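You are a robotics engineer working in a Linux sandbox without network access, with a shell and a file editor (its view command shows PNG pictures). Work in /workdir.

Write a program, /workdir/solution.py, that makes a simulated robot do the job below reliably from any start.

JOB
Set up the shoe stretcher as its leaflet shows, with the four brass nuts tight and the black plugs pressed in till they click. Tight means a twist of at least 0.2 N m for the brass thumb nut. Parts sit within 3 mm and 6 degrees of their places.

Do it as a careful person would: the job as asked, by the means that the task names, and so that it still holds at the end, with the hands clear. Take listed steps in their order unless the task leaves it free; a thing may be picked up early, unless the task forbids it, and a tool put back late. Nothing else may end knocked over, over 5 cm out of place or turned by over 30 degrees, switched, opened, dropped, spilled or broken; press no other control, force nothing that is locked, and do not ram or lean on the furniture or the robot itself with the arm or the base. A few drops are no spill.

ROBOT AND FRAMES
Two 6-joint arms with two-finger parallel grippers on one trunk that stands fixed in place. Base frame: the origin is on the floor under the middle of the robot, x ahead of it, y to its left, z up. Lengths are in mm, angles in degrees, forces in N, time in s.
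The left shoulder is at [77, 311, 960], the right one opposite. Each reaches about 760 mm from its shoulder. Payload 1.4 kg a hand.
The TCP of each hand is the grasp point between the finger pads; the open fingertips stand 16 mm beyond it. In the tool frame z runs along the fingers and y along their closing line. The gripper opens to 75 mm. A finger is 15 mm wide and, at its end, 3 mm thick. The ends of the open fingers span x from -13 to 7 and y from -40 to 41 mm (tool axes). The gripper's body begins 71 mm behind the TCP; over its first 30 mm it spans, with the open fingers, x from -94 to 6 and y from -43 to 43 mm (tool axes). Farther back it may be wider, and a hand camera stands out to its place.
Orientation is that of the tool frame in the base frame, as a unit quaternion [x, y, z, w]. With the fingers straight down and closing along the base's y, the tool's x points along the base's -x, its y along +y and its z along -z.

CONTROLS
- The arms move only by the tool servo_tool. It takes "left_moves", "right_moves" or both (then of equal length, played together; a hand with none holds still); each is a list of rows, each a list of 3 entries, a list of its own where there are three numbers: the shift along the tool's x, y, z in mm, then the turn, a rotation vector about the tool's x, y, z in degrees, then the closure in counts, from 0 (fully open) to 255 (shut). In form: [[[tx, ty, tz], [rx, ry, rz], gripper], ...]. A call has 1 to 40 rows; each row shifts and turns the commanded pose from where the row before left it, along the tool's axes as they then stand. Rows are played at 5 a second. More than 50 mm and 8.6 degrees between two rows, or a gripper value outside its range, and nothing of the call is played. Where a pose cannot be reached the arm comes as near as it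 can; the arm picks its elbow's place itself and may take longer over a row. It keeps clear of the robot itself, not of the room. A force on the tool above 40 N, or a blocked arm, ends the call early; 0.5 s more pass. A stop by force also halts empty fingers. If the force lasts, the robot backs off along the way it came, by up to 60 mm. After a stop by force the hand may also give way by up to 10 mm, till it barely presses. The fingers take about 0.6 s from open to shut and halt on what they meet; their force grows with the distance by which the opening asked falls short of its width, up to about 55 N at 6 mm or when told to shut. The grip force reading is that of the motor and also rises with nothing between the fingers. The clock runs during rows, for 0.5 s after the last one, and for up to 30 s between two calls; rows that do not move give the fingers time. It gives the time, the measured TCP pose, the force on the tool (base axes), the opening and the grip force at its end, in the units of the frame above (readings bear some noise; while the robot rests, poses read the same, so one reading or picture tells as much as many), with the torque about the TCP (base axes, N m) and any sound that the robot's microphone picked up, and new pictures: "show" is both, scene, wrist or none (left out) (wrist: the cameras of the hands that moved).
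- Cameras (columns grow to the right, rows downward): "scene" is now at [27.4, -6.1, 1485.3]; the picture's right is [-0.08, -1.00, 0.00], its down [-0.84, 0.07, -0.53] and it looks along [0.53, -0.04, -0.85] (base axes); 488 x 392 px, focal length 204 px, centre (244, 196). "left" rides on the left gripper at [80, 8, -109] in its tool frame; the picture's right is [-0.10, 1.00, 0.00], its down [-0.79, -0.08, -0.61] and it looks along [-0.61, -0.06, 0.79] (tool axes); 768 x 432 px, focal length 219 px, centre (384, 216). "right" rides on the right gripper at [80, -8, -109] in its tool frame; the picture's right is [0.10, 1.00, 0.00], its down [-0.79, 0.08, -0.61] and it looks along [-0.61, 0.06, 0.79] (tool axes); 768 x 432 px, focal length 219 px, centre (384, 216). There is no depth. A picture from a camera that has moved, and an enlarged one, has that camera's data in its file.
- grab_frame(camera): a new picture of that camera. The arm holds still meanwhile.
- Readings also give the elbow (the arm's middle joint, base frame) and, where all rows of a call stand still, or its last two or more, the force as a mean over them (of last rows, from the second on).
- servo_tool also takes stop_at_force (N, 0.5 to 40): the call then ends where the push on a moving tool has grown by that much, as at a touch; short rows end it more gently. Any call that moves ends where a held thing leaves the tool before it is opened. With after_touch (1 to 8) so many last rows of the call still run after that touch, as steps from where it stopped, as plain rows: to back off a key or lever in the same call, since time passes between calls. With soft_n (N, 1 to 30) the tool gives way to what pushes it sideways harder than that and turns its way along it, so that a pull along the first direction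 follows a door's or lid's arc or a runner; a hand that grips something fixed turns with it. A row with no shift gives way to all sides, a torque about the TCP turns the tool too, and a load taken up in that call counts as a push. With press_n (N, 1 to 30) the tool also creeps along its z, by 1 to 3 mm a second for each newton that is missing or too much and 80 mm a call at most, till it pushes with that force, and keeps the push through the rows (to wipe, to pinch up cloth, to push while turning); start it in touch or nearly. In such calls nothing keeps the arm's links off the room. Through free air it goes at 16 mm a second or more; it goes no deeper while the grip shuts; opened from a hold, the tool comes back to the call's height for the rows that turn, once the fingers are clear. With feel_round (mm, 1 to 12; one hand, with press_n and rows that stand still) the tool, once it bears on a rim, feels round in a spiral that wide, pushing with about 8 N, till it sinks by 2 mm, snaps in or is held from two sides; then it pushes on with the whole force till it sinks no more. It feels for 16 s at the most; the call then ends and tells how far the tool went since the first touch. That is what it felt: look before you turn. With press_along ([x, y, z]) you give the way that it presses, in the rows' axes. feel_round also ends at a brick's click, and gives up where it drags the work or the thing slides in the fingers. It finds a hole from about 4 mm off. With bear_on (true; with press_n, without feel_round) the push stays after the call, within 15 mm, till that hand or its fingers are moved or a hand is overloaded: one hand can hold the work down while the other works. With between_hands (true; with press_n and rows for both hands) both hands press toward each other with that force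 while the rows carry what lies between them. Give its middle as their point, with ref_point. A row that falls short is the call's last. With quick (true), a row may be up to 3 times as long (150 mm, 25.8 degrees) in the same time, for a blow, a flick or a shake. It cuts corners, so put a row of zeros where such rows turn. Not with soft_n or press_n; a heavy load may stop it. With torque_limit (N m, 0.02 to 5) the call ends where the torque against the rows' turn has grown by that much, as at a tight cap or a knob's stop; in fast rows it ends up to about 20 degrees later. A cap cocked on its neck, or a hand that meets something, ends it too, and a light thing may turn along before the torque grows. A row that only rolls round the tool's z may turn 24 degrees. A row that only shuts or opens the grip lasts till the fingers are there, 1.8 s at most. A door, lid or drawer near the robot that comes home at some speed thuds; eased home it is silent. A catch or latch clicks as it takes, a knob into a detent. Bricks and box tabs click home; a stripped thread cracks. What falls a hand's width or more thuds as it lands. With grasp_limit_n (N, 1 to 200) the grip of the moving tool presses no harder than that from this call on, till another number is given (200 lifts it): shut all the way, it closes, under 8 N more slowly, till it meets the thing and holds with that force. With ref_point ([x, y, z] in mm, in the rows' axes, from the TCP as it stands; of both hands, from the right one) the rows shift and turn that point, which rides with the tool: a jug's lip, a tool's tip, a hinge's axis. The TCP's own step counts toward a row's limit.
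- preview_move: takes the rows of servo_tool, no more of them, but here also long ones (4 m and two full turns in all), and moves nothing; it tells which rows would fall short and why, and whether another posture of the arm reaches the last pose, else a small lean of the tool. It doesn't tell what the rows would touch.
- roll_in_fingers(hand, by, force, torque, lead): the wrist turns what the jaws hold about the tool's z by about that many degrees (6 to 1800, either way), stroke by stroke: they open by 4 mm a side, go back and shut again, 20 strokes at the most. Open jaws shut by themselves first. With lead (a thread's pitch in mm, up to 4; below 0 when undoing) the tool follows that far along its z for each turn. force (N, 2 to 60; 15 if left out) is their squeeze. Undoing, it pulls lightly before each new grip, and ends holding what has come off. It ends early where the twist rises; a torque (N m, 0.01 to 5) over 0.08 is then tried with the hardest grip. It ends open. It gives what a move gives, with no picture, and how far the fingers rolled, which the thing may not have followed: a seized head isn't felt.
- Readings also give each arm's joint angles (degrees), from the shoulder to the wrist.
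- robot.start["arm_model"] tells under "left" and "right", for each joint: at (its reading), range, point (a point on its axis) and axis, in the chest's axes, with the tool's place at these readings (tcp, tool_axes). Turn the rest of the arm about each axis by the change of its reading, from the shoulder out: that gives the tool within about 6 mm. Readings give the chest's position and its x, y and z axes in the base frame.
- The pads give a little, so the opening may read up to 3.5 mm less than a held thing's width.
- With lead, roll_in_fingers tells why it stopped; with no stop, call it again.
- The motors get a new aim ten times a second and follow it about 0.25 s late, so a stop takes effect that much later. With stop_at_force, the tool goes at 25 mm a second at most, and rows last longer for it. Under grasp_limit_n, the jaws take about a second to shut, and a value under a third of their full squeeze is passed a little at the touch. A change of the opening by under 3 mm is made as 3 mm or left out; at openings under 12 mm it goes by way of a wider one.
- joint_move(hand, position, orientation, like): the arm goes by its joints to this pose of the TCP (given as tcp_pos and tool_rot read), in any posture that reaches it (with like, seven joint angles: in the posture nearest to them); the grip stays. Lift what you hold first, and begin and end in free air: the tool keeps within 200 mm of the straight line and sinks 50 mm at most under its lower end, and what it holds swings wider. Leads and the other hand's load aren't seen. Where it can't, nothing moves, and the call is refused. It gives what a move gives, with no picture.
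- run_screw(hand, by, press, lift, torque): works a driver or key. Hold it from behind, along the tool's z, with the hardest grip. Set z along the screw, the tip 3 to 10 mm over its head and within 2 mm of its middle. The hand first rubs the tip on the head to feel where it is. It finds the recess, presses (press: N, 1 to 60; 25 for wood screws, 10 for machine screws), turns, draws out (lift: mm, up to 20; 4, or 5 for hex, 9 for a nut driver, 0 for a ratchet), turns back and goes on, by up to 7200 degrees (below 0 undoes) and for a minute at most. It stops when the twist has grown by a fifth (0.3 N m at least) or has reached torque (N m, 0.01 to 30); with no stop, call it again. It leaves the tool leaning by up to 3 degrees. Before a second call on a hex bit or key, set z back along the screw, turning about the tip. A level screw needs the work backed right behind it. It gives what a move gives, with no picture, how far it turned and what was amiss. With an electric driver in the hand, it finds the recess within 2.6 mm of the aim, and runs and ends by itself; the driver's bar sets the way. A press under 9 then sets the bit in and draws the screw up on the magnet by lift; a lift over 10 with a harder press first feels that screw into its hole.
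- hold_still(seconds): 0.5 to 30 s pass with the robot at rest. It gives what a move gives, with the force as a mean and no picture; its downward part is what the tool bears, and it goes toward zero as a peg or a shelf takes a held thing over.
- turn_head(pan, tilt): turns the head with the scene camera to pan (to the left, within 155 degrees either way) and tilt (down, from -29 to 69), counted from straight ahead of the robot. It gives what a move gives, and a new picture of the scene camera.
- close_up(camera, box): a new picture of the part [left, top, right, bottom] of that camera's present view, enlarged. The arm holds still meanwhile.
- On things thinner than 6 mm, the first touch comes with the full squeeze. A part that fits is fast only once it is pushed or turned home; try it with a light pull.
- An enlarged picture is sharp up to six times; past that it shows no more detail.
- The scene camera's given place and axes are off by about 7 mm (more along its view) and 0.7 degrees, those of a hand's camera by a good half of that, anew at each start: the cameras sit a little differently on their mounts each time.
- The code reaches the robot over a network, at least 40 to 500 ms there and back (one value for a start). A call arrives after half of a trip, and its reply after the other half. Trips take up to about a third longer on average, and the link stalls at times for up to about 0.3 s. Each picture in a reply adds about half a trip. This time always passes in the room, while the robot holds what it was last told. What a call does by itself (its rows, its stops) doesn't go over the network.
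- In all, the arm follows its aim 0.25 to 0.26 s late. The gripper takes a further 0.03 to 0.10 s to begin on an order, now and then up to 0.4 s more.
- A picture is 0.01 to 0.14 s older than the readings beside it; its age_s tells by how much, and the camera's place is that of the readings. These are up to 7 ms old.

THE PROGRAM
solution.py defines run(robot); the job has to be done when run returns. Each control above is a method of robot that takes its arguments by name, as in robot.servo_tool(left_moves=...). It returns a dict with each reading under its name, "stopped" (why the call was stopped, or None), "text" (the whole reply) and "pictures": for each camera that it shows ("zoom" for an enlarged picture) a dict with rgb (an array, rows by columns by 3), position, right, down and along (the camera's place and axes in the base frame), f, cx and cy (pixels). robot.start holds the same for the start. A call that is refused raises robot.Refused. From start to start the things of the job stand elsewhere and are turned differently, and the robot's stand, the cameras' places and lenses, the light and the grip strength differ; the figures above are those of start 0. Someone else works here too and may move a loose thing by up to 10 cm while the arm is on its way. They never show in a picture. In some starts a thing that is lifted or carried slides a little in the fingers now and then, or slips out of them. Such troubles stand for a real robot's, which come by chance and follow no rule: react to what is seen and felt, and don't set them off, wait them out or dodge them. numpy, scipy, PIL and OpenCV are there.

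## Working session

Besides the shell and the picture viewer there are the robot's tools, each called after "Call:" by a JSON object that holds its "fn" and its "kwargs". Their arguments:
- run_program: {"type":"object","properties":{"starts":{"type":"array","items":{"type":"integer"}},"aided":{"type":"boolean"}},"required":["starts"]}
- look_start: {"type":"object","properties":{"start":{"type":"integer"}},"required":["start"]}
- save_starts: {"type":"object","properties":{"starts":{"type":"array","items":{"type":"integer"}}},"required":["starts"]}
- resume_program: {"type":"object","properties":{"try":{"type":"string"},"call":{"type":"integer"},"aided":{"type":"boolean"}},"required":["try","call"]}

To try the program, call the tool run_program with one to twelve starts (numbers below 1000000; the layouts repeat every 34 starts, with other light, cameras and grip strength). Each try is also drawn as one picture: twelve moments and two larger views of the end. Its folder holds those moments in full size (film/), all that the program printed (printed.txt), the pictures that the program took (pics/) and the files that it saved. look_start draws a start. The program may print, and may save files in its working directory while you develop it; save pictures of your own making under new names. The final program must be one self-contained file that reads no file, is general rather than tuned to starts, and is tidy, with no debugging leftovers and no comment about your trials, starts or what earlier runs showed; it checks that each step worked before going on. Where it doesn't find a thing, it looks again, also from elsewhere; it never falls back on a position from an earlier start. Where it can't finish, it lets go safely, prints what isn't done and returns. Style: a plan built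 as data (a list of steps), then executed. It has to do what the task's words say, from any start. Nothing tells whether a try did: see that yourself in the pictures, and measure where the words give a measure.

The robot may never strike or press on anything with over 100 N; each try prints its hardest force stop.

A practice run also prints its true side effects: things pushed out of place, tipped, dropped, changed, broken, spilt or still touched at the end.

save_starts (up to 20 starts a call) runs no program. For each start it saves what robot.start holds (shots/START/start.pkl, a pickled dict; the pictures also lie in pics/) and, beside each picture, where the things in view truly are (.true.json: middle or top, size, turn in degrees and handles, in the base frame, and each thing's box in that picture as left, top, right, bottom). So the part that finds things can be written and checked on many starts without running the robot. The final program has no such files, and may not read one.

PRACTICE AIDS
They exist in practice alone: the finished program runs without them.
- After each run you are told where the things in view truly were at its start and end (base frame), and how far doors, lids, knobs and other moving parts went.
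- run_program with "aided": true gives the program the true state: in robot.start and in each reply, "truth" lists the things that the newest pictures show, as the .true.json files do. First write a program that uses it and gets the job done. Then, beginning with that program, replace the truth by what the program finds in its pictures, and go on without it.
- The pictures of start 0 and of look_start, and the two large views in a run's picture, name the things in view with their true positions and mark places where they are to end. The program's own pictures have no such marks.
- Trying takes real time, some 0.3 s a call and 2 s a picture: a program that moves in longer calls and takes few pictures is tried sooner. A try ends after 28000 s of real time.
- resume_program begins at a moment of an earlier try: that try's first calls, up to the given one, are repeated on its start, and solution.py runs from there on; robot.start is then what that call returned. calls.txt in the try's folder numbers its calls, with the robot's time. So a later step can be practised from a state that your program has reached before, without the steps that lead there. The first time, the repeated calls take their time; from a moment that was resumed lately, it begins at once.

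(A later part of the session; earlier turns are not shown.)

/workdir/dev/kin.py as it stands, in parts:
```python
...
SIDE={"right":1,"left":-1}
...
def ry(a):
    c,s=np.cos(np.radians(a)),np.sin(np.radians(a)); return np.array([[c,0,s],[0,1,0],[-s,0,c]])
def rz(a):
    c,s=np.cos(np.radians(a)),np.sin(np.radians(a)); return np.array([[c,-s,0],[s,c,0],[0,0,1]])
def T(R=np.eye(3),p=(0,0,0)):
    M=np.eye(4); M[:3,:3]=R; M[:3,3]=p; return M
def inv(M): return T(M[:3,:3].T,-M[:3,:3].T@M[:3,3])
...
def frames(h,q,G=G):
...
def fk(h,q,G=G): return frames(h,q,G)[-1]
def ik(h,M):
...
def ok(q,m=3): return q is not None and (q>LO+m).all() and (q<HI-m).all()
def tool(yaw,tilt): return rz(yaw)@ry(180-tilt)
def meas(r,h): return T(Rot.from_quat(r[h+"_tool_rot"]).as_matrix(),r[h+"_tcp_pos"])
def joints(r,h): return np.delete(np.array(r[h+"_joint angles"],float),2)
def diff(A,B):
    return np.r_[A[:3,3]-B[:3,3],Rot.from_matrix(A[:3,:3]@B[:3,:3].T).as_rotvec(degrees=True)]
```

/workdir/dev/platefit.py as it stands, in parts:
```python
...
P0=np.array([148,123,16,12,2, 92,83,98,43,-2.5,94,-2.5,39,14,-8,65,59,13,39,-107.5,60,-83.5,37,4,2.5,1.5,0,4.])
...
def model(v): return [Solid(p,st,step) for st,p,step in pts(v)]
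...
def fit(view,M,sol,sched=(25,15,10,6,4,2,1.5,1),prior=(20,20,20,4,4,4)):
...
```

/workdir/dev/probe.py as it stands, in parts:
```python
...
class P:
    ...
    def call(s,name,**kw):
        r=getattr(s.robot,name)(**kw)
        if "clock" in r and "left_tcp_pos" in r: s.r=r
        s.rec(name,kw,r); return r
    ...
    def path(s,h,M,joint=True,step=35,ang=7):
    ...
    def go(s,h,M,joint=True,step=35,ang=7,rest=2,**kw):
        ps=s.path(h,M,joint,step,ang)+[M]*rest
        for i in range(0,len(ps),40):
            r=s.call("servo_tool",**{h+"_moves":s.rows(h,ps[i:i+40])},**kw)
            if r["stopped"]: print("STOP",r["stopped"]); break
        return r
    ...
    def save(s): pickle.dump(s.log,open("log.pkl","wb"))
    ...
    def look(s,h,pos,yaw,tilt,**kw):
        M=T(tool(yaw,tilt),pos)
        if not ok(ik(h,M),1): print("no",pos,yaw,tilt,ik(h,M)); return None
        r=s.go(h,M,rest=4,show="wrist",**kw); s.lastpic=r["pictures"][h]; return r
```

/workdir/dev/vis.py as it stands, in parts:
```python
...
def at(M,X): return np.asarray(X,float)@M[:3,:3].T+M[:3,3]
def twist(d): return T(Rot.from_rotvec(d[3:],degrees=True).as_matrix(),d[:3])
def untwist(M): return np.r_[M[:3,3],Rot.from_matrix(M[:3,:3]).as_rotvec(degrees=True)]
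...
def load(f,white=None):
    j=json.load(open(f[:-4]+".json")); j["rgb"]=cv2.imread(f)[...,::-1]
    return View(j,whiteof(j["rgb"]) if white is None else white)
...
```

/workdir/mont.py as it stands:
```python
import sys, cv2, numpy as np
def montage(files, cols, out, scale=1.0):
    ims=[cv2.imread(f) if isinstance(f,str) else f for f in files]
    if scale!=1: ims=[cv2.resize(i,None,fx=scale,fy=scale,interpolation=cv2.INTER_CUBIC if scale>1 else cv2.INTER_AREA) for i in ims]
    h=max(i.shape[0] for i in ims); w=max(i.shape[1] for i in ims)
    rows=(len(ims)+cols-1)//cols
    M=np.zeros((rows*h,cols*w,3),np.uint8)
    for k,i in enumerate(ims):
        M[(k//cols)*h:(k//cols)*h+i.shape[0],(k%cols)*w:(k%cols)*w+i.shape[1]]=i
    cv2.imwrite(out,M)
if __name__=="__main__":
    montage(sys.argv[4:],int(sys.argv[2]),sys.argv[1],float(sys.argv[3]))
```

View /workdir/v/a.png

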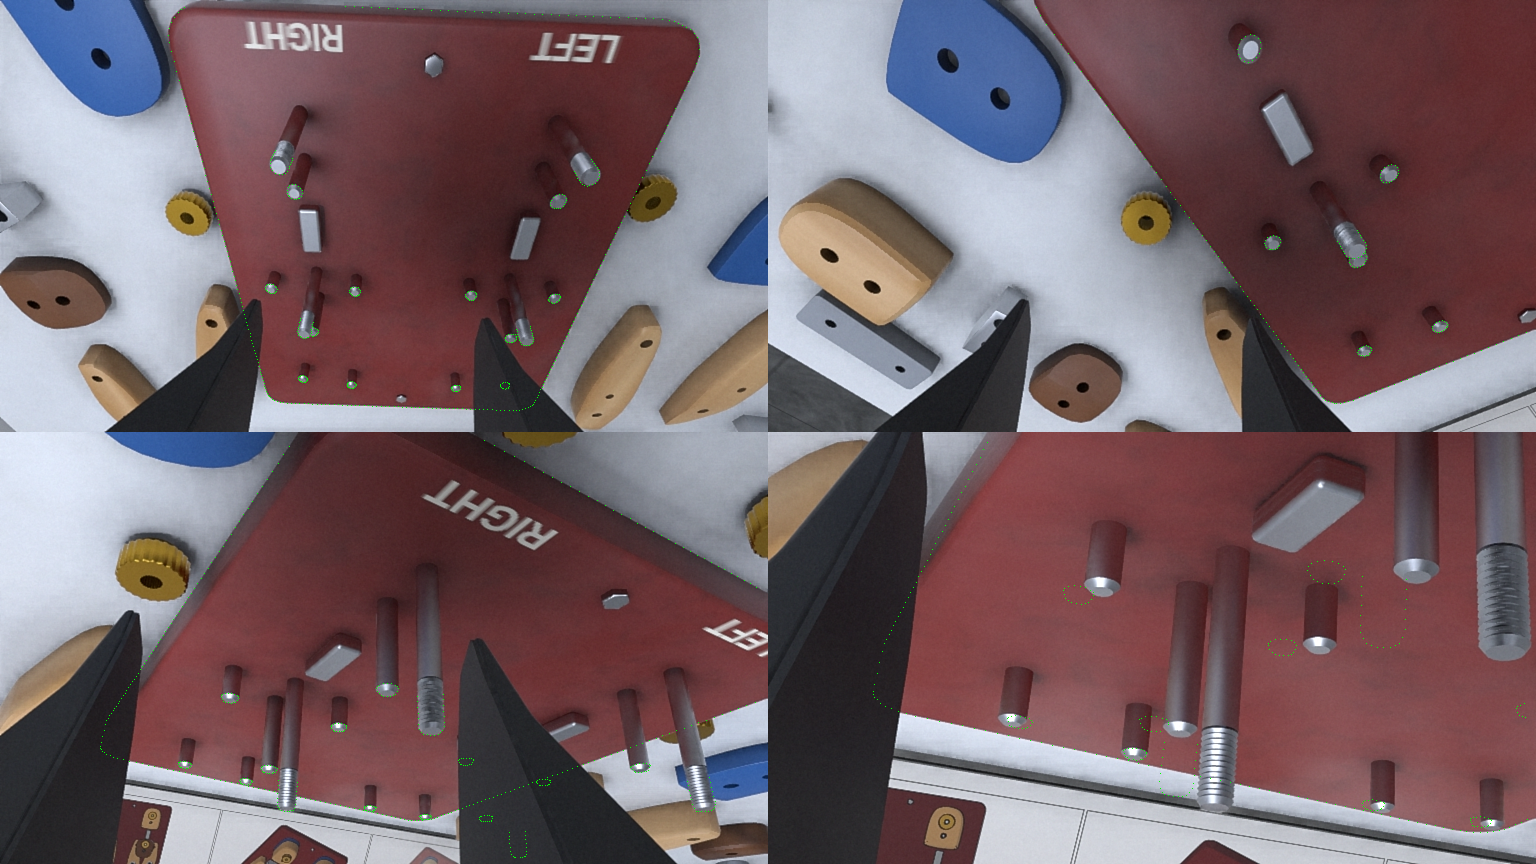

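```bash
cd /workdir; cat > solution.py <<'EOF'
import sys; sys.path.insert(0,"/workdir/dev")
from probe import *
def run(robot):
    p=P(robot); rng=np.random.default_rng(int(robot.start["left_tcp_pos"][1]*10))
    try:
        for h in ("right","left"):
            s=SIDE[h]; o="left" if h=="right" else "right"
            if h=="right": p.go("left",T(tool(40,0),[230,480,980]))
            else:
                M=p.cmd[o].copy(); M[2,3]=930; p.go(o,T(tool(0,20),[380,-250,930])); p.go(o,T(tool(-40,0),[230,-480,980]))
            n=0; last=None
            while n<50:
                pos=np.array([rng.uniform(300,600),-s*rng.uniform(-40,330),rng.uniform(865,900)]); yaw=rng.uniform(-110,110); tilt=rng.uniform(-15,45)
                M=T(tool(yaw,tilt),pos); q=ik(h,M)
                if not ok(q,4) or q[2]<30: continue
                cam=M@[80,0,-109,1]
                if cam[2]<895 or cam[0]>600: continue
                c=inv(M@T(ry(-37.6),(80,0,-109)))@[390,0,756,1]
                if c[2]<0.45*np.linalg.norm(c[:3]) or abs(c[0])>.8*c[2]: continue
                ps=p.path(h,M)
                if n and (len(ps)>22 or min(x[2,3] for x in ps)<855 or min((x@[80,0,-109,1])[2] for x in ps)<885): continue
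                p.go(h,M,rest=4,show="wrist"); n+=1
    finally: p.save()
EOF
```

```text
(no output)
```

Call:
{"fn": "run_program", "kwargs": {"starts": [3,7]}}

```text
start 3: the program ran to its end; ended at 371 s after 103 calls; force stops 0; side effects: none; picture: runs/008_start3/film.png
truly, at the start (base frame, mm): left outer toe half middle [462.0, 230.0, 753.0], turned -97.0 degrees; left inner toe half middle [440.0, 148.0, 753.0], turned -88.0 degrees; spreader wedge middle [201.0, 284.0, 753.0], turned -59.0 degrees; instep block middle [393.0, 369.0, 750.0], turned -4.0 degrees; heel riser middle [201.0, 176.0, 746.0], turned -146.0 degrees; heel block middle [310.0, 243.0, 757.0], turned 59.0 degrees; right outer toe half middle [443.0, -274.0, 753.0], turned -92.0 degrees; right inner toe half middle [448.0, -208.0, 753.0], turned -90.0 degrees; spreader wedge middle [194.0, -368.0, 753.0], turned -72.0 degrees; instep block middle [403.0, -389.0, 750.0], turned -74.0 degrees; heel riser middle [267.0, -192.0, 746.0], turned 31.0 degrees; heel block middle [245.0, -292.0, 757.0], turned -92.0 degrees; pressure plug middle [279.0, 400.0, 749.0], turned 119.0 degrees; pressure plug middle [591.0, 429.0, 749.0], turned 96.0 degrees; brass thumb nut middle [199.0, -69.0, 747.0], turned 143.0 degrees; brass thumb nut middle [499.0, 298.0, 747.0], turned -44.0 degrees
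truly, at the end (base frame, mm): left outer toe half middle [462.0, 230.0, 753.0], turned -97.0 degrees; left inner toe half middle [440.0, 148.0, 753.0], turned -88.0 degrees; spreader wedge middle [201.0, 284.0, 753.0], turned -59.0 degrees; instep block middle [393.0, 369.0, 750.0], turned -4.0 degrees; heel riser middle [201.0, 176.0, 746.0], turned -146.0 degrees; heel block middle [310.0, 243.0, 757.0], turned 59.0 degrees; right outer toe half middle [443.0, -274.0, 753.0], turned -92.0 degrees; right inner toe half middle [448.0, -208.0, 753.0], turned -90.0 degrees; spreader wedge middle [194.0, -368.0, 753.0], turned -72.0 degrees; instep block middle [403.0, -389.0, 750.0], turned -74.0 degrees; heel riser middle [267.0, -192.0, 746.0], turned 31.0 degrees; heel block middle [245.0, -292.0, 757.0], turned -92.0 degrees; brass thumb nut middle [199.0, -69.0, 747.0], turned 143.0 degrees; brass thumb nut middle [499.0, 298.0, 747.0], turned -44.0 degrees; pressure plug middle [387.0, -327.0, 749.0], turned -92.0 degrees; pressure plug middle [639.0, -337.0, 749.0], turned 78.0 degrees

start 7: the program ran to its end; ended at 345 s after 103 calls; force stops 0; side effects: none; picture: runs/008_start7/film.png
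truly, at the start (base frame, mm): left outer toe half middle [448.0, 246.0, 753.0], turned -103.0 degrees; left inner toe half middle [442.0, 140.0, 753.0], turned -94.0 degrees; spreader wedge middle [373.0, 400.0, 753.0], turned -6.0 degrees; instep block middle [484.0, 376.0, 750.0], turned -162.0 degrees; heel riser middle [286.0, 141.0, 746.0], turned -97.0 degrees; heel block middle [194.0, 226.0, 757.0], turned 2.0 degrees; right outer toe half middle [446.0, -263.0, 753.0], turned -99.0 degrees; right inner toe half middle [444.0, -177.0, 753.0], turned -82.0 degrees; spreader wedge middle [606.0, -311.0, 753.0], turned -27.0 degrees; instep block middle [512.0, -376.0, 750.0], turned -83.0 degrees; heel riser middle [295.0, -188.0, 746.0], turned -91.0 degrees; heel block middle [311.0, -308.0, 757.0], turned -84.0 degrees; pressure plug middle [608.0, 346.0, 749.0], turned 42.0 degrees; pressure plug middle [245.0, 397.0, 749.0], turned -87.0 degrees; brass thumb nut middle [196.0, -115.0, 747.0], turned 177.0 degrees; brass thumb nut middle [189.0, 151.0, 747.0], turned 21.0 degrees
truly, at the end (base frame, mm): left outer toe half middle [448.0, 246.0, 753.0], turned -103.0 degrees; left inner toe half middle [442.0, 140.0, 753.0], turned -94.0 degrees; spreader wedge middle [373.0, 400.0, 753.0], turned -6.0 degrees; instep block middle [484.0, 376.0, 750.0], turned -162.0 degrees; heel riser middle [286.0, 141.0, 746.0], turned -97.0 degrees; heel block middle [194.0, 226.0, 757.0], turned 2.0 degrees; right outer toe half middle [446.0, -263.0, 753.0], turned -99.0 degrees; right inner toe half middle [444.0, -177.0, 753.0], turned -82.0 degrees; spreader wedge middle [606.0, -311.0, 753.0], turned -27.0 degrees; instep block middle [512.0, -376.0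, 750.0], turned -83.0 degrees; heel riser middle [295.0, -188.0, 746.0], turned -91.0 degrees; heel block middle [311.0, -308.0, 757.0], turned -84.0 degrees; pressure plug middle [608.0, 346.0, 749.0], turned 42.0 degrees; pressure plug middle [245.0, 397.0, 749.0], turned -87.0 degrees; brass thumb nut middle [196.0, -115.0, 747.0], turned 177.0 degrees; brass thumb nut middle [189.0, 151.0, 747.0], turned 21.0 degrees
```

```bash
cd /workdir; ls runs; ls runs/008*/pics | head -12; ls -l --time-style=full-iso runs/008*/pics/00[1-3]*png runs/008*/log.pkl runs/009*/pics/00[1-3]*png runs/009*/log.pkl | cut -c30-
```

```text
002_start1
003_start0
004_start0
005_start0
006_start0
007_start0
008_start3
008_start7
runs/008_start3/pics:
000_left.json
000_left.png
000_right.json
000_right.png
000_scene.json
000_scene.png
002_right.json
002_right.png
004_right.json
004_right.png
005_right.json
21 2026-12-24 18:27:03.481196327 +0000 runs/008_start3/log.pkl
72 1970-01-01 00:00:00.000000000 +0000 runs/008_start3/pics/002_right.png
43 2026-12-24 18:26:46.207651507 +0000 runs/008_start7/log.pkl
60 1970-01-01 00:00:00.000000000 +0000 runs/008_start7/pics/002_right.pngls: cannot access 'runs/009*/pics/00[1-3]*png': No such file or directory
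ls: cannot access 'runs/009*/log.pkl': No such file or directory
```

```bash
cd /workdir/dev; sed -i 's/^P0=.*/P0=np.array([150,125,17,15,.7, 92,84,98,44,-3,95,-3,39,16.6,-8,66,62,14,38.6,-108,62,-84,38.6,3.9,3.1,1.55,0,4.])/' platefit.py; cat > data.py <<'EOF'
from vis import *
import glob,pickle
def views(run):
    log=pickle.load(open(f"/workdir/runs/{run}/log.pkl","rb")); fs=sorted(glob.glob(f"/workdir/runs/{run}/pics/*.png")); out=[]; i=0
    js=[json.load(open(f[:-4]+".json")) for f in fs]; used=set()
    for e in log:
        for k,p in e["pics"].items():
            for i,(f,j) in enumerate(zip(fs,js)):
                if i not in used and f.endswith(k+".png") and np.allclose(j["position"],p["position"],atol=.06) and abs(j["f"]-p["f"])<.1 and abs(j["cx"]-p["cx"])<.1:
                    used.add(i); out.append((k,f,e)); break
    return log,out
def qread(e,h):
    q=joints(e,h); M=meas(e,h)
    for _ in range(2):
        d=diff(M,fk(h,q)); J=np.array([diff(fk(h,q+.01*x),fk(h,q))/.01 for x in np.eye(6)]).T
        W=np.diag(1/np.array([.1]*3+[.035]*3)**2); q=q+np.linalg.solve(J.T@W@J+np.eye(6)/.03**2,J.T@W@d+(joints(e,h)-q)/.03**2)
    return q
MASS=((1,(0,0,130),1.4),(2,(-50,0,125),1.0),(3,(0,0,50),.45),(4,(0,0,30),.4),(5,(0,0,70),.7))
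def gravity(h,q):
    F=frames(h,q); s=SIDE[h]; ax=[s*F[0][:3,2],F[1][:3,1],F[2][:3,1],F[3][:3,1],s*F[4][:3,0],s*F[5][:3,2]]; t=np.zeros(6)
    for k,c,m in MASS:
        p=at(F[k],c)
        for j in range(k+1): t[j]+=np.cross(p-F[j][:3,3],[0,0,-9.81*m/1000])@ax[j]
    return t
EOF
cat > calfit.py <<'EOF'
from platefit import *
from data import *
from scipy.optimize import least_squares
import sys
run=sys.argv[1]; px,py=map(float,sys.argv[2:4])
log,vs=views(run); sol=model(P0)
sc=load([f for k,f,e in vs if k=="scene"][0]); M=fit(sc,inv(sc.given)@T(p=(px,py,757)),sol,(30,20,10,6),(20,20,1,.1,.1,4))[0]; PL=sc.given@M; print(PL[:3,3])
PL=T(rz(np.degrees(np.arctan2(PL[1,0],PL[0,0]))),(*PL[:2,3],757))
out={}
for h in ("right","left"):
    D=[]
    for k,f,e in vs:
        if k==h and e["n"]>0:
            x=load(f); q=qread(e,h); D.append(dict(f=f,x=x,q=q,g=gravity(h,q),s=np.sign(ik(h,e["cmd"][h])-q),mount=inv(meas(e,h))@x.given,e=e))
    mt=np.array([untwist(inv(D[0]["mount"])@d["mount"]) for d in D]); mount=D[0]["mount"]@twist(np.median(mt,0)); print(h,"mount",mount[:3,3],"sd",mt.std(0))
    SD=np.r_[[3.]*6, [.01,.3,.3,1,1,1],[.3]*6,[3]*3,[.4]*3,[8,8,3,.3,.3,1]]
    def pred(d,c): return inv(PL@twist(c[24:30]))@fk(h,d["q"]+c[:6]+c[6:12]*d["g"]+c[12:18]*d["s"])@mount@twist(c[18:24])
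    c=np.zeros(30)
    for rnd,(sched,pr) in enumerate((((40,30,20,15,10,6,4,2,1),20),((20,12,6,4,2,1),8),((8,4,2,1),4),((4,2,1,1),3))):
        for d in D:
            M,(ids,ks,q,n,w),r,H=fit(d["x"],inv(pred(d,c)),sol,sched,[pr]*3+[pr/5]*3)
            d["M"]=M; d["good"]=(w*(np.abs(r)<.6))[ids>0].sum(); d["H"]=H
            d["L"]=np.linalg.cholesky(np.linalg.inv(np.linalg.inv(H+1e-4*np.eye(6))+np.diag([.3]*3+[.1]*3)**2)).T
        Gd=[d for d in D if d["good"]>12]
        def res(c): return np.r_[np.concatenate([d["L"]@untwist(inv(d["M"])@inv(pred(d,c))) for d in Gd]),c/SD]
        c=least_squares(res,c,loss="cauchy",f_scale=2 if rnd else 8,max_nfev=12).x; print(len(Gd),np.median(np.abs(res(c))))
    for n,k in (("off",0),("sag",6),("lash",12),("mount",18),("plate",24)): print(n,c[k:k+6])
    E=np.array([diff(inv(d["M"])@inv(mount),pred(d,c)@inv(mount)) for d in Gd]); print("tcp res mad",1.48*np.median(np.abs(E),0),"max",np.abs(E).max(0))
    dq=np.array([ik(h,PL@twist(c[24:30])@inv(d["M"])@inv(mount@twist(c[18:24])))-d["q"] for d in Gd])
    print("joint res",1.48*np.median(np.abs(dq-np.array([c[:6]+c[6:12]*d["g"]+c[12:18]*d["s"] for d in Gd])),0))
    for d,x in zip(Gd,dq): d["dq"]=x
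    out[h]=dict(c=c,mount=mount,PL=PL,D=[{k:v for k,v in d.items() if k!="x"}|{"pred":pred(d,c)} for d in D])
pickle.dump(out,open(f"cal_{run}.pkl","wb"))
EOF
(python3 calfit.py 008_start3 381 -12 > /tmp/o1 &  python3 calfit.py 008_start7 377 -12 > /tmp/o2; wait); cat /tmp/o1 /tmp/o2
```

```text
[382.45 -11.42 756.92]
right mount [  79.43   -7.61 -109.97] sd [0.47 0.23 0.34 0.05 0.05 0.06]
46 0.7612055339566253
47 0.6797921912836951
47 0.6529382305240627
47 0.6493741000824994
off [ 0.37  0.55  0.16  0.62  1.43 -1.78]
sag [ 0.    0.02 -0.02  0.46  0.65  0.  ]
lash [-0.14 -0.09 -0.01 -0.07 -0.12 -0.11]
mount [ 0.97 -5.19 -3.1  -0.33  0.17  0.05]
plate [-13.42 -10.49  -5.27  -0.04   0.47  -0.02]
tcp res mad [0.48 0.66 0.38 0.09 0.11 0.1 ] max [1.49 2.31 1.76 0.37 0.33 0.2 ]
joint res [0.1  0.19 0.26 0.25 0.08 0.11]
left mount [  79.01    7.28 -109.42] sd [0.93 0.49 0.56 0.05 0.04 0.05]
41 1.0836377212060964
49 0.5689995491160087
49 0.5177584375507405
49 0.5391245769760631
off [-1.4   0.38  0.32  1.99 -0.3   0.89]
sag [ 0.    0.04 -0.03  0.59  0.47 -0.  ]
lash [-0.17 -0.11 -0.01 -0.04 -0.15 -0.06]
mount [ 1.75 -4.71  2.14 -0.43  0.04 -0.07]
plate [-13.14  -4.71  -0.99  -0.34   0.73   1.21]
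tcp res mad [0.57 0.4  0.27 0.08 0.09 0.08] max [1.8  1.66 2.52 0.28 0.24 0.29]
joint res [0.05 0.17 0.33 0.2  0.07 0.1 ]
[380.89 -12.96 755.5 ]
right mount [  80.15   -8.16 -110.32] sd [0.39 0.28 0.28 0.05 0.07 0.07]
46 0.8154995605568631
50 0.5093409580252499
50 0.49617099054405445
50 0.46707741007657094
off [ 0.01  0.98 -0.74 -0.94  0.03 -1.6 ]
sag [ 0.    0.02  0.09  0.27  0.52 -0.  ]
lash [-0.16 -0.06 -0.01 -0.08 -0.13 -0.07]
mount [ 0.83  3.22  0.05 -0.01  0.43  0.19]
plate [-6.2  -7.57 -6.42 -0.02  1.    0.12]
tcp res mad [0.42 0.4  0.21 0.05 0.07 0.06] max [1.14 2.55 0.97 0.16 0.3  0.24]
joint res [0.07 0.11 0.14 0.14 0.06 0.06]
left mount [  81.14    7.09 -110.02] sd [1.03 0.39 0.38 0.06 0.06 0.04]
33 0.772785487647984
45 0.6473446144227988
47 0.5856405955788926
47 0.5382405119171462
off [-0.09  0.36 -0.27 -2.16  0.57 -3.21]
sag [0.   0.02 0.11 0.25 0.33 0.  ]
lash [-0.15 -0.06 -0.02 -0.07 -0.13 -0.07]
mount [ 0.5   0.02  5.17 -0.13 -0.31 -0.18]
plate [ 0.99 -4.09 -4.29 -0.22  0.42  0.24]
tcp res mad [0.72 0.62 0.3  0.09 0.08 0.09] max [1.25 1.62 1.66 0.28 0.29 0.36]
joint res [0.1  0.2  0.29 0.19 0.1  0.1 ]
```

```bash
cd /workdir/dev; cat > /tmp/t.py <<'EOF'
import sys; sys.path.insert(0,"/workdir/dev")
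from data import *
np.set_printoptions(precision=2,suppress=True,linewidth=200)
o=pickle.load(open("cal_008_start3.pkl","rb"))
for h in ("left",):
    D=o[h]["D"]; c=o[h]["c"]
    for d in D[:12]:
        print(d["q"].round(0),d["mount"][:3,3], d["x"] if 0 else "", (inv(fk(h,d["q"]))@d["mount"])[:0,0], diff(meas(d["e"],h),fk(h,d["q"]))[:3])
    # base-frame offset hypothesis
    A=np.vstack([np.c_[meas(d["e"],h)[:3,:3],np.eye(3)] for d in D]); b=np.concatenate([meas(d["e"],h)[:3,:3]@d["mount"][:3,3] for d in D])
    x=np.linalg.lstsq(A,b,rcond=None)[0]; print(x,(A@x-b).std())
# friction
for run in ("008_start3","008_start7"):
  log,_=views(run)
  for h in SIDE:
    rows=[]
    for a,e in zip(log,log[1:]):
        if h+"_moves" in e["kw"]:
            q=qread(e,h); qc=ik(h,e["cmd"][h]); rows.append(np.r_[qc-q,qc-ik(h,a["cmd"][h]),gravity(h,q)])
    R=np.array(rows)
    for j in range(6):
        m=np.abs(R[:,6+j])>3; s=np.sign(R[m,6+j]); g=R[m,12+j]
        A=np.c_[s,s*np.abs(g),np.ones(m.sum()),g]; x=np.linalg.lstsq(A,R[m,j],rcond=None)[0]
        print(run,h,j+1,"s,s|g|,1,g",x,"res %.2f"%(A@x-R[m,j]).std(),"g %.1f..%.1f"%(g.min(),g.max()),"pos %.2f neg %.2f"%(R[m,j][s>0].mean(),R[m,j][s<0].mean()))
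EOF
python3 /tmp/t.py
```

```text
[ 35.  17. 105.  34.  74. -33.] [  78.26    8.14 -109.01]  [] [0.   0.02 0.  ]
[ 42.  19. 102.  57.  87. -62.] [  79.22    9.14 -109.38]  [] [-0.    0.02  0.  ]
[ 18.   2. 126.  25.  88.  -2.] [  78.88    6.57 -109.13]  [] [-0.03 -0.01  0.05]
[  3.  45.  61.  63.  69. -66.] [  78.73    8.19 -109.03]  [] [0.   0.04 0.  ]
[ 20.  39.  73.  68.  79. -84.] [  79.06    8.57 -109.43]  [] [ 0.08 -0.02  0.07]
[ 50.  23. 104.  32.  91.   4.] [  78.52    7.57 -109.19]  [] [-0.04  0.03  0.02]
[ -6.  23. 101.  43.  74. -54.] [  78.35    7.43 -109.34]  [] [-0.09  0.04 -0.03]
[43. 48. 56. 73. 92. 61.] [  79.72    6.46 -109.84]  [] [-0.03 -0.04 -0.02]
[ 10.   5. 127.  28.  87.  -9.] [  78.83    6.64 -108.8 ]  [] [-0.07  0.05  0.25]
[  6.  57.  44.  75.  88. -14.] [  78.42    7.08 -109.69]  [] [-0.16 -0.    0.05]
[40. 30. 94. 58. 87. 86.] [  80.44    6.32 -109.49]  [] [-0.02  0.02  0.09]
[  4.  30.  85.  53.  84. -26.] [  78.78    7.18 -109.47]  [] [ 0.01  0.02 -0.02]
[  80.11    7.81 -109.34    0.84   -1.33    0.37] 0.16415621297687594
008_start3 right 1 s,s|g|,1,g [0.21 0.   0.06 0.  ] res 0.19 g 0.0..0.0 pos 0.26 neg -0.15
008_start3 right 2 s,s|g|,1,g [ 0.63  0.11  0.01 -0.04] res 0.17 g 3.3..12.5 pos 1.39 neg -1.72
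008_start3 right 3 s,s|g|,1,g [ 1.11 -0.02 -0.86  0.15] res 0.30 g 4.7..5.9 pos 0.94 neg -1.06
008_start3 right 4 s,s|g|,1,g [ 0.93  0.33 -0.06 -0.03] res 0.22 g -0.2..0.9 pos 0.93 neg -1.16
008_start3 right 5 s,s|g|,1,g [ 0.97  0.26  0.01 -0.2 ] res 0.16 g -0.3..0.4 pos 1.03 neg -1.03
008_start3 right 6 s,s|g|,1,g [ 0.8   0.   -0.05 -0.  ] res 0.14 g -0.0..0.0 pos 0.76 neg -0.85
008_start3 left 1 s,s|g|,1,g [0.32 0.   0.01 0.  ] res 0.18 g 0.0..0.0 pos 0.33 neg -0.30
008_start3 left 2 s,s|g|,1,g [ 0.55  0.12  0.44 -0.08] res 0.19 g 3.5..12.7 pos 1.34 neg -1.47
008_start3 left 3 s,s|g|,1,g [ 1.57 -0.11 -0.41  0.07] res 0.29 g 4.5..5.7 pos 0.96 neg -1.04
008_start3 left 4 s,s|g|,1,g [ 1.03  0.17 -0.26  0.06] res 0.24 g -0.4..0.9 pos 0.80 neg -1.34
008_start3 left 5 s,s|g|,1,g [ 0.94 -0.17  0.06 -0.75] res 0.13 g -0.2..0.4 pos 1.01 neg -0.94
008_start3 left 6 s,s|g|,1,g [ 0.7  -0.    0.03  0.  ] res 0.14 g -0.0..0.0 pos 0.73 neg -0.67
008_start7 right 1 s,s|g|,1,g [ 0.32  0.   -0.1   0.  ] res 0.27 g 0.0..0.0 pos 0.23 neg -0.42
008_start7 right 2 s,s|g|,1,g [ 0.38  0.13 -0.1  -0.02] res 0.40 g 4.6..12.0 pos 1.48 neg -1.68
008_start7 right 3 s,s|g|,1,g [-0.89  0.39 -2.94  0.53] res 0.68 g 4.6..5.6 pos 0.95 neg -1.34
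008_start7 right 4 s,s|g|,1,g [ 1.29  0.2  -0.08  0.04] res 0.45 g -0.3..1.1 pos 1.25 neg -1.44
008_start7 right 5 s,s|g|,1,g [ 0.98 -0.05 -0.05 -0.71] res 0.12 g -0.3..0.4 pos 0.94 neg -1.14
008_start7 right 6 s,s|g|,1,g [ 0.87 -0.   -0.05  0.  ] res 0.24 g -0.0..0.0 pos 0.82 neg -0.92
008_start7 left 1 s,s|g|,1,g [0.33 0.   0.02 0.  ] res 0.31 g 0.0..0.0 pos 0.36 neg -0.31
008_start7 left 2 s,s|g|,1,g [ 0.92  0.07  0.36 -0.08] res 0.39 g 3.7..12.1 pos 1.18 neg -1.71
008_start7 left 3 s,s|g|,1,g [ 1.4  -0.09 -0.1   0.07] res 0.59 g 4.5..5.7 pos 1.19 neg -0.67
008_start7 left 4 s,s|g|,1,g [ 1.05  0.   -0.23 -0.17] res 0.46 g -0.2..1.0 pos 0.81 neg -1.34
008_start7 left 5 s,s|g|,1,g [0.92 0.48 0.06 0.08] res 0.12 g -0.2..0.4 pos 1.01 neg -0.92
008_start7 left 6 s,s|g|,1,g [ 0.76 -0.    0.04  0.  ] res 0.32 g -0.0..0.0 pos 0.80 neg -0.72
```

```bash
cd /workdir
cat > solution.py <<'EOF'
import sys; sys.path.insert(0,"/workdir/dev")
from probe import *
def run(robot):
    p=P(robot)
    try:
        h="right"
        p.go("left",T(tool(0,0),[260,350,980]))
        p.go(h,T(tool(10,20),[420,-150,930]))
        p.go(h,T(tool(10,30),[560,-100,900]),rest=4)
        q=ik(h,p.cmd[h]); db=np.array([.3,1.7,1,1.1,1,.8])
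        def step(d,n=1,rest=0):
            nonlocal q
            ps=[]
            for _ in range(n): q=q+d; ps.append(fk(h,q))
            p.call("servo_tool",right_moves=p.rows(h,ps+[ps[-1]]*rest))
        u=np.array([.1,.15,.15,.2,.2,.2])
        for k in range(8): step(0*u)
        for k in range(10): step(u)
        for k in range(4): step(0*u)
        step(-db*1.5)
        for k in range(14): step(-u)
        step(db*1.5)
        for k in range(8): step(u)
        for k in range(4): step(3*u)
        for k in range(3): step(u/2,8)
        for k in range(3): step(0*u)
        step(-db*2)
        for k in range(3): step(-u/2,8)
        for k in range(3): step(-u*6,1)
        for k in range(3): step(0*u)
        p.go(h,T(tool(10,20),[420,-150,930]))
        p.go(h,T(tool(0,0),[380,-120,900]))
        r=p.look("left",[330,150,900],-90,30); p.call("close_up",camera="left",box=[192,108,576,324])
        p.grip["left"]=255
        r=p.look("left",[300,150,880],-75,38); p.call("close_up",camera="left",box=[192,108,576,324])
        p.go(h,T(tool(0,45),[440,-120,900])); p.call("close_up",camera="scene",box=[200,120,360,250])
        p.go(h,T(tool(90,50),[440,-60,900])); p.call("close_up",camera="scene",box=[200,120,360,250])
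        p.go(h,T(tool(90,75),[440,20,950])); p.call("close_up",camera="scene",box=[180,110,340,240])
        for g in (64,128,192,255):
            p.grip[h]=g; p.go(h,p.cmd[h],rest=4,show="wrist"); print(g,p.r["right_finger_gap"],p.r["right_finger_force"])
    finally: p.save()
EOF
```

```text
(no output)
```

Call:
{"fn": "run_program", "kwargs": {"starts": [7]}}

```text
start 7: the program ran to its end; ended at 96 s after 85 calls; force stops 0; side effects: none; picture: runs/009_start7/film.png
truly, at the start (base frame, mm): left outer toe half middle [448.0, 246.0, 753.0], turned -103.0 degrees; left inner toe half middle [442.0, 140.0, 753.0], turned -94.0 degrees; spreader wedge middle [373.0, 400.0, 753.0], turned -6.0 degrees; instep block middle [484.0, 376.0, 750.0], turned -162.0 degrees; heel riser middle [286.0, 141.0, 746.0], turned -97.0 degrees; heel block middle [194.0, 226.0, 757.0], turned 2.0 degrees; right outer toe half middle [446.0, -263.0, 753.0], turned -99.0 degrees; right inner toe half middle [444.0, -177.0, 753.0], turned -82.0 degrees; spreader wedge middle [606.0, -311.0, 753.0], turned -27.0 degrees; instep block middle [512.0, -376.0, 750.0], turned -83.0 degrees; heel riser middle [295.0, -188.0, 746.0], turned -91.0 degrees; heel block middle [311.0, -308.0, 757.0], turned -84.0 degrees; pressure plug middle [608.0, 346.0, 749.0], turned 42.0 degrees; pressure plug middle [245.0, 397.0, 749.0], turned -87.0 degrees; brass thumb nut middle [196.0, -115.0, 747.0], turned 177.0 degrees; brass thumb nut middle [189.0, 151.0, 747.0], turned 21.0 degrees
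truly, at the end (base frame, mm): left outer toe half middle [448.0, 246.0, 753.0], turned -103.0 degrees; left inner toe half middle [442.0, 140.0, 753.0], turned -94.0 degrees; spreader wedge middle [373.0, 400.0, 753.0], turned -6.0 degrees; instep block middle [484.0, 376.0, 750.0], turned -162.0 degrees; heel riser middle [286.0, 141.0, 746.0], turned -97.0 degrees; heel block middle [194.0, 226.0, 757.0], turned 2.0 degrees; right outer toe half middle [446.0, -263.0, 753.0], turned -99.0 degrees; right inner toe half middle [444.0, -177.0, 753.0], turned -82.0 degrees; spreader wedge middle [606.0, -311.0, 753.0], turned -27.0 degrees; instep block middle [512.0, -376.0, 750.0], turned -83.0 degrees; heel riser middle [295.0, -188.0, 746.0], turned -91.0 degrees; heel block middle [311.0, -308.0, 757.0], turned -84.0 degrees; pressure plug middle [245.0, 397.0, 749.0], turned -87.0 degrees; brass thumb nut middle [196.0, -115.0, 747.0], turned 177.0 degrees; brass thumb nut middle [189.0, 151.0, 747.0], turned 21.0 degrees; brass thumb nut middle [205.0, 41.0, 747.0], turned 72.0 degrees
64 55.9 0.0
128 37.1 0.1
192 19.0 0.1
255 0.0 41.4
```

```bash
cd /workdir/dev; cat > /tmp/t.py <<'EOF'
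import sys; sys.path.insert(0,"/workdir/dev")
from data import *
np.set_printoptions(precision=2,suppress=True,linewidth=200,formatter={"float":lambda x:"%5.2f"%x})
log,_=views("009_start7"); h="right"; q0=qread(log[3],h)
for a,e in zip(log[3:],log[4:69]):
    q=qread(e,h); qc=ik(h,e["cmd"][h]); print(e["n"],len(e["kw"]["right_moves"]),"%5.2f"%(qc-ik(h,a["cmd"][h]))[1],"moved",q-qread(a,h),"lag",qc-q)
EOF
python3 /tmp/t.py; cd ..; python3 mont.py v/a.png 3 0.85 runs/009*/pics/*zoom.png $(ls runs/009*/pics/*right.png | tail -4)
```

```text
4 1 -0.00 moved [-0.01 -0.01 -0.00 -0.02  0.01 -0.01] lag [-0.54  1.27 -0.55 -1.85  1.10 -0.60]
5 1  0.00 moved [-0.01  0.04 -0.07  0.02  0.00 -0.00] lag [-0.53  1.23 -0.48 -1.86  1.10 -0.59]
6 1  0.00 moved [-0.01 -0.01 -0.01 -0.00  0.00 -0.01] lag [-0.52  1.24 -0.48 -1.86  1.10 -0.59]
7 1  0.00 moved [-0.02  0.00 -0.02 -0.01 -0.02 -0.01] lag [-0.50  1.23 -0.46 -1.85  1.11 -0.58]
8 1  0.00 moved [-0.01 -0.01 -0.01 -0.00  0.00 -0.01] lag [-0.49  1.24 -0.45 -1.85  1.11 -0.58]
9 1  0.00 moved [-0.02  0.02 -0.06  0.01  0.02  0.04] lag [-0.47  1.22 -0.40 -1.86  1.09 -0.62]
10 1  0.00 moved [-0.01  0.01 -0.01 -0.01  0.00 -0.00] lag [-0.47  1.21 -0.38 -1.85  1.09 -0.61]
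11 1  0.00 moved [-0.01 -0.00 -0.01 -0.00 -0.01 -0.06] lag [-0.45  1.22 -0.37 -1.84  1.10 -0.55]
12 1  0.15 moved [-0.00  0.01 -0.01 -0.02  0.23  0.03] lag [-0.35  1.36 -0.22 -1.62  1.07 -0.38]
13 1  0.15 moved [ 0.01  0.04 -0.02  0.02  0.21  0.03] lag [-0.27  1.47 -0.04 -1.44  1.06 -0.21]
14 1  0.15 moved [-0.00  0.01  0.03 -0.06  0.00 -0.00] lag [-0.16  1.62  0.08 -1.18  1.26 -0.01]
15 1  0.15 moved [ 0.04  0.03  0.06 -0.05  0.61  0.00] lag [-0.11  1.74  0.17 -0.93  0.85  0.19]
16 1  0.15 moved [ 0.10  0.72 -0.05  0.01  0.04  0.02] lag [-0.11  1.16  0.36 -0.75  1.00  0.37]
17 1  0.15 moved [ 0.02 -0.01  0.06 -0.03  0.11  0.06] lag [-0.03  1.32  0.45 -0.52  1.09  0.52]
18 1  0.15 moved [ 0.02  0.02  0.02  0.01  0.21  0.03] lag [ 0.06  1.45  0.58 -0.33  1.08  0.68]
19 1  0.15 moved [ 0.07 -0.02  0.08 -0.01  0.18 -0.03] lag [ 0.09  1.62  0.65 -0.12  1.11  0.92]
20 1  0.15 moved [-0.00  0.04 -0.01  0.01  0.09  0.31] lag [ 0.19  1.73  0.80  0.07  1.21  0.80]
21 1  0.15 moved [ 0.07  0.05  0.91  0.00  0.40  0.08] lag [ 0.22  1.83  0.04  0.26  1.01  0.92]
22 1  0.00 moved [ 0.02  0.23 -0.06  0.04 -0.00  0.12] lag [ 0.21  1.61  0.10  0.23  1.01  0.80]
23 1  0.00 moved [ 0.01  0.04 -0.03  0.00  0.00  0.00] lag [ 0.20  1.57  0.13  0.23  1.01  0.80]
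24 1  0.00 moved [ 0.00 -0.01  0.01  0.01 -0.00  0.00] lag [ 0.19  1.57  0.13  0.22  1.01  0.79]
25 1  0.00 moved [-0.00  0.01  0.00 -0.00 -0.00  0.00] lag [ 0.19  1.57  0.12  0.22  1.01  0.79]
26 1 -2.55 moved [-0.05 -0.06 -0.40 -0.01 -0.12 -0.02] lag [-0.20 -0.93 -0.97 -1.42 -0.37 -0.38]
27 1 -0.15 moved [-0.11 -0.03 -0.12 -0.03 -0.05 -0.06] lag [-0.20 -1.05 -1.00 -1.58 -0.52 -0.52]
28 1 -0.15 moved [-0.09 -0.03 -0.09 -0.37  0.01 -0.01] lag [-0.21 -1.17 -1.06 -1.41 -0.73 -0.71]
29 1 -0.15 moved [-0.07 -0.01 -0.02 -0.22 -0.08 -0.09] lag [-0.25 -1.32 -1.20 -1.39 -0.85 -0.82]
30 1 -0.15 moved [-0.03  0.02 -1.09  0.02 -0.04 -0.10] lag [-0.32 -1.49 -0.26 -1.61 -1.01 -0.93]
31 1 -0.15 moved [-0.01  0.01 -0.08  0.02 -0.11 -0.10] lag [-0.41 -1.65 -0.34 -1.83 -1.09 -1.03]
32 1 -0.15 moved [-0.02 -0.03 -0.14 -0.04  0.01 -0.23] lag [-0.49 -1.77 -0.35 -1.99 -1.30 -0.99]
33 1 -0.15 moved [-0.02  0.04 -0.39 -0.31 -0.40 -0.37] lag [-0.57 -1.96 -0.10 -1.88 -1.11 -0.82]
34 1 -0.15 moved [-0.11 -0.12  0.04 -0.45 -0.52 -0.32] lag [-0.56 -2.00 -0.30 -1.64 -0.78 -0.70]
35 1 -0.15 moved [-0.00  0.03 -0.04 -0.14 -0.05 -0.01] lag [-0.66 -2.18 -0.41 -1.69 -0.93 -0.89]
36 1 -0.15 moved [-0.23  0.00 -0.07 -0.28 -0.34 -0.29] lag [-0.53 -2.33 -0.49 -1.62 -0.80 -0.80]
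37 1 -0.15 moved [-0.08 -0.05 -0.30 -0.09 -0.07 -0.10] lag [-0.55 -2.43 -0.34 -1.72 -0.92 -0.90]
38 1 -0.15 moved [-0.14 -0.00 -0.03 -0.33 -0.35 -0.30] lag [-0.51 -2.58 -0.46 -1.60 -0.78 -0.80]
39 1 -0.15 moved [-0.01 -0.08 -0.01 -0.20 -0.10 -0.21] lag [-0.60 -2.65 -0.60 -1.59 -0.88 -0.79]
40 1 -0.15 moved [-0.30 -0.08 -0.06 -0.30 -0.21 -0.18] lag [-0.40 -2.72 -0.69 -1.49 -0.87 -0.81]
41 1  2.55 moved [ 0.09  0.03  0.09 -0.01  0.22  0.07] lag [-0.04 -0.20  0.72  0.16  0.42  0.32]
42 1  0.15 moved [ 0.06  0.05 -0.01  0.00  0.02  0.02] lag [-0.00 -0.10  0.88  0.36  0.60  0.50]
43 1  0.15 moved [ 0.17 -0.08  0.09 -0.01  0.12  0.11] lag [-0.07  0.13  0.94  0.57  0.68  0.59]
44 1  0.15 moved [-0.01  0.04 -0.02  0.03 -0.01  0.00] lag [ 0.04  0.24  1.11  0.74  0.89  0.79]
45 1  0.15 moved [ 0.07  0.03  0.13  0.01  0.10 -0.03] lag [ 0.07  0.36  1.13  0.93  0.99  1.02]
46 1  0.15 moved [ 0.02 -0.01  0.20 -0.02  0.32  0.46] lag [ 0.15  0.52  1.07  1.15  0.87  0.76]
47 1  0.15 moved [-0.02 -0.01  0.26 -0.01 -0.04  0.02] lag [ 0.27  0.67  0.97  1.35  1.10  0.94]
48 1  0.15 moved [ 0.02  0.01  0.20  0.18  0.31  0.25] lag [ 0.35  0.81  0.91  1.38  0.99  0.89]
49 1  0.15 moved [ 0.04  0.04 -0.06  0.63  0.18  0.18] lag [ 0.41  0.92  1.12  0.95  1.02  0.90]
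50 1  0.45 moved [ 0.15  0.04  0.09  0.33  0.43  0.40] lag [ 0.56  1.33  1.48  1.21  1.19  1.10]
51 1  0.45 moved [ 0.23  0.34  0.73  0.30  0.73  0.45] lag [ 0.63  1.44  1.20  1.51  1.06  1.25]
52 1  0.45 moved [ 0.52  0.65  0.13  0.97  0.66  0.79] lag [ 0.41  1.24  1.51  1.14  1.00  1.07]
53 1  0.45 moved [ 0.17  0.22  0.91  0.47  0.49  0.48] lag [ 0.54  1.47  1.06  1.27  1.11  1.19]
54 8  0.60 moved [ 0.37  0.55  0.92  0.90  1.05  1.19] lag [ 0.57  1.52  0.74  1.17  0.86  0.80]
55 8  0.60 moved [ 0.46  0.26  0.87  0.52  0.71  0.60] lag [ 0.51  1.85  0.47  1.45  0.95  1.00]
56 8  0.60 moved [ 0.33  0.53  0.44  0.89  0.65  1.01] lag [ 0.58  1.92  0.62  1.36  1.10  0.79]
57 1  0.00 moved [ 0.07  0.01  0.00  0.10 -0.01 -0.02] lag [ 0.51  1.91  0.62  1.26  1.11  0.81]
58 1  0.00 moved [ 0.02  0.05 -0.02  0.03  0.03  0.00] lag [ 0.50  1.86  0.64  1.23  1.08  0.81]
59 1  0.00 moved [ 0.00  0.00  0.01  0.00 -0.00  0.00] lag [ 0.49  1.85  0.63  1.22  1.08  0.80]
60 1 -3.40 moved [-0.25 -0.12 -0.12 -0.03 -0.21 -0.21] lag [ 0.14 -1.43 -1.25 -0.94 -0.70 -0.58]
61 8 -0.60 moved [-0.09 -0.01 -1.39  0.02 -0.28 -0.58] lag [-0.16 -2.03 -0.46 -1.76 -1.22 -0.81]
62 8 -0.60 moved [-0.03 -0.27 -0.40 -1.12 -1.10 -0.76] lag [-0.54 -2.36 -0.66 -1.44 -0.92 -0.85]
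63 8 -0.60 moved [-0.21 -0.61 -0.39 -0.50 -0.74 -0.90] lag [-0.73 -2.35 -0.87 -1.75 -0.98 -0.75]
64 1 -0.90 moved [-0.42 -1.08 -0.72 -0.95 -0.65 -0.95] lag [-0.91 -2.17 -1.05 -1.99 -1.53 -1.00]
65 1 -0.90 moved [-0.70 -0.99 -0.48 -1.65 -1.31 -1.10] lag [-0.81 -2.08 -1.47 -1.55 -1.42 -1.10]
66 1 -0.90 moved [-0.81 -0.72 -1.21 -0.91 -1.40 -1.17] lag [-0.60 -2.26 -1.16 -1.84 -1.22 -1.13]
67 1  0.00 moved [-0.05 -0.18 -0.08 -0.31 -0.17 -0.13] lag [-0.55 -2.08 -1.07 -1.53 -1.04 -1.00]
68 1  0.00 moved [-0.02 -0.01 -0.01  0.02 -0.05  0.01] lag [-0.53 -2.07 -1.06 -1.55 -0.99 -1.01]
```

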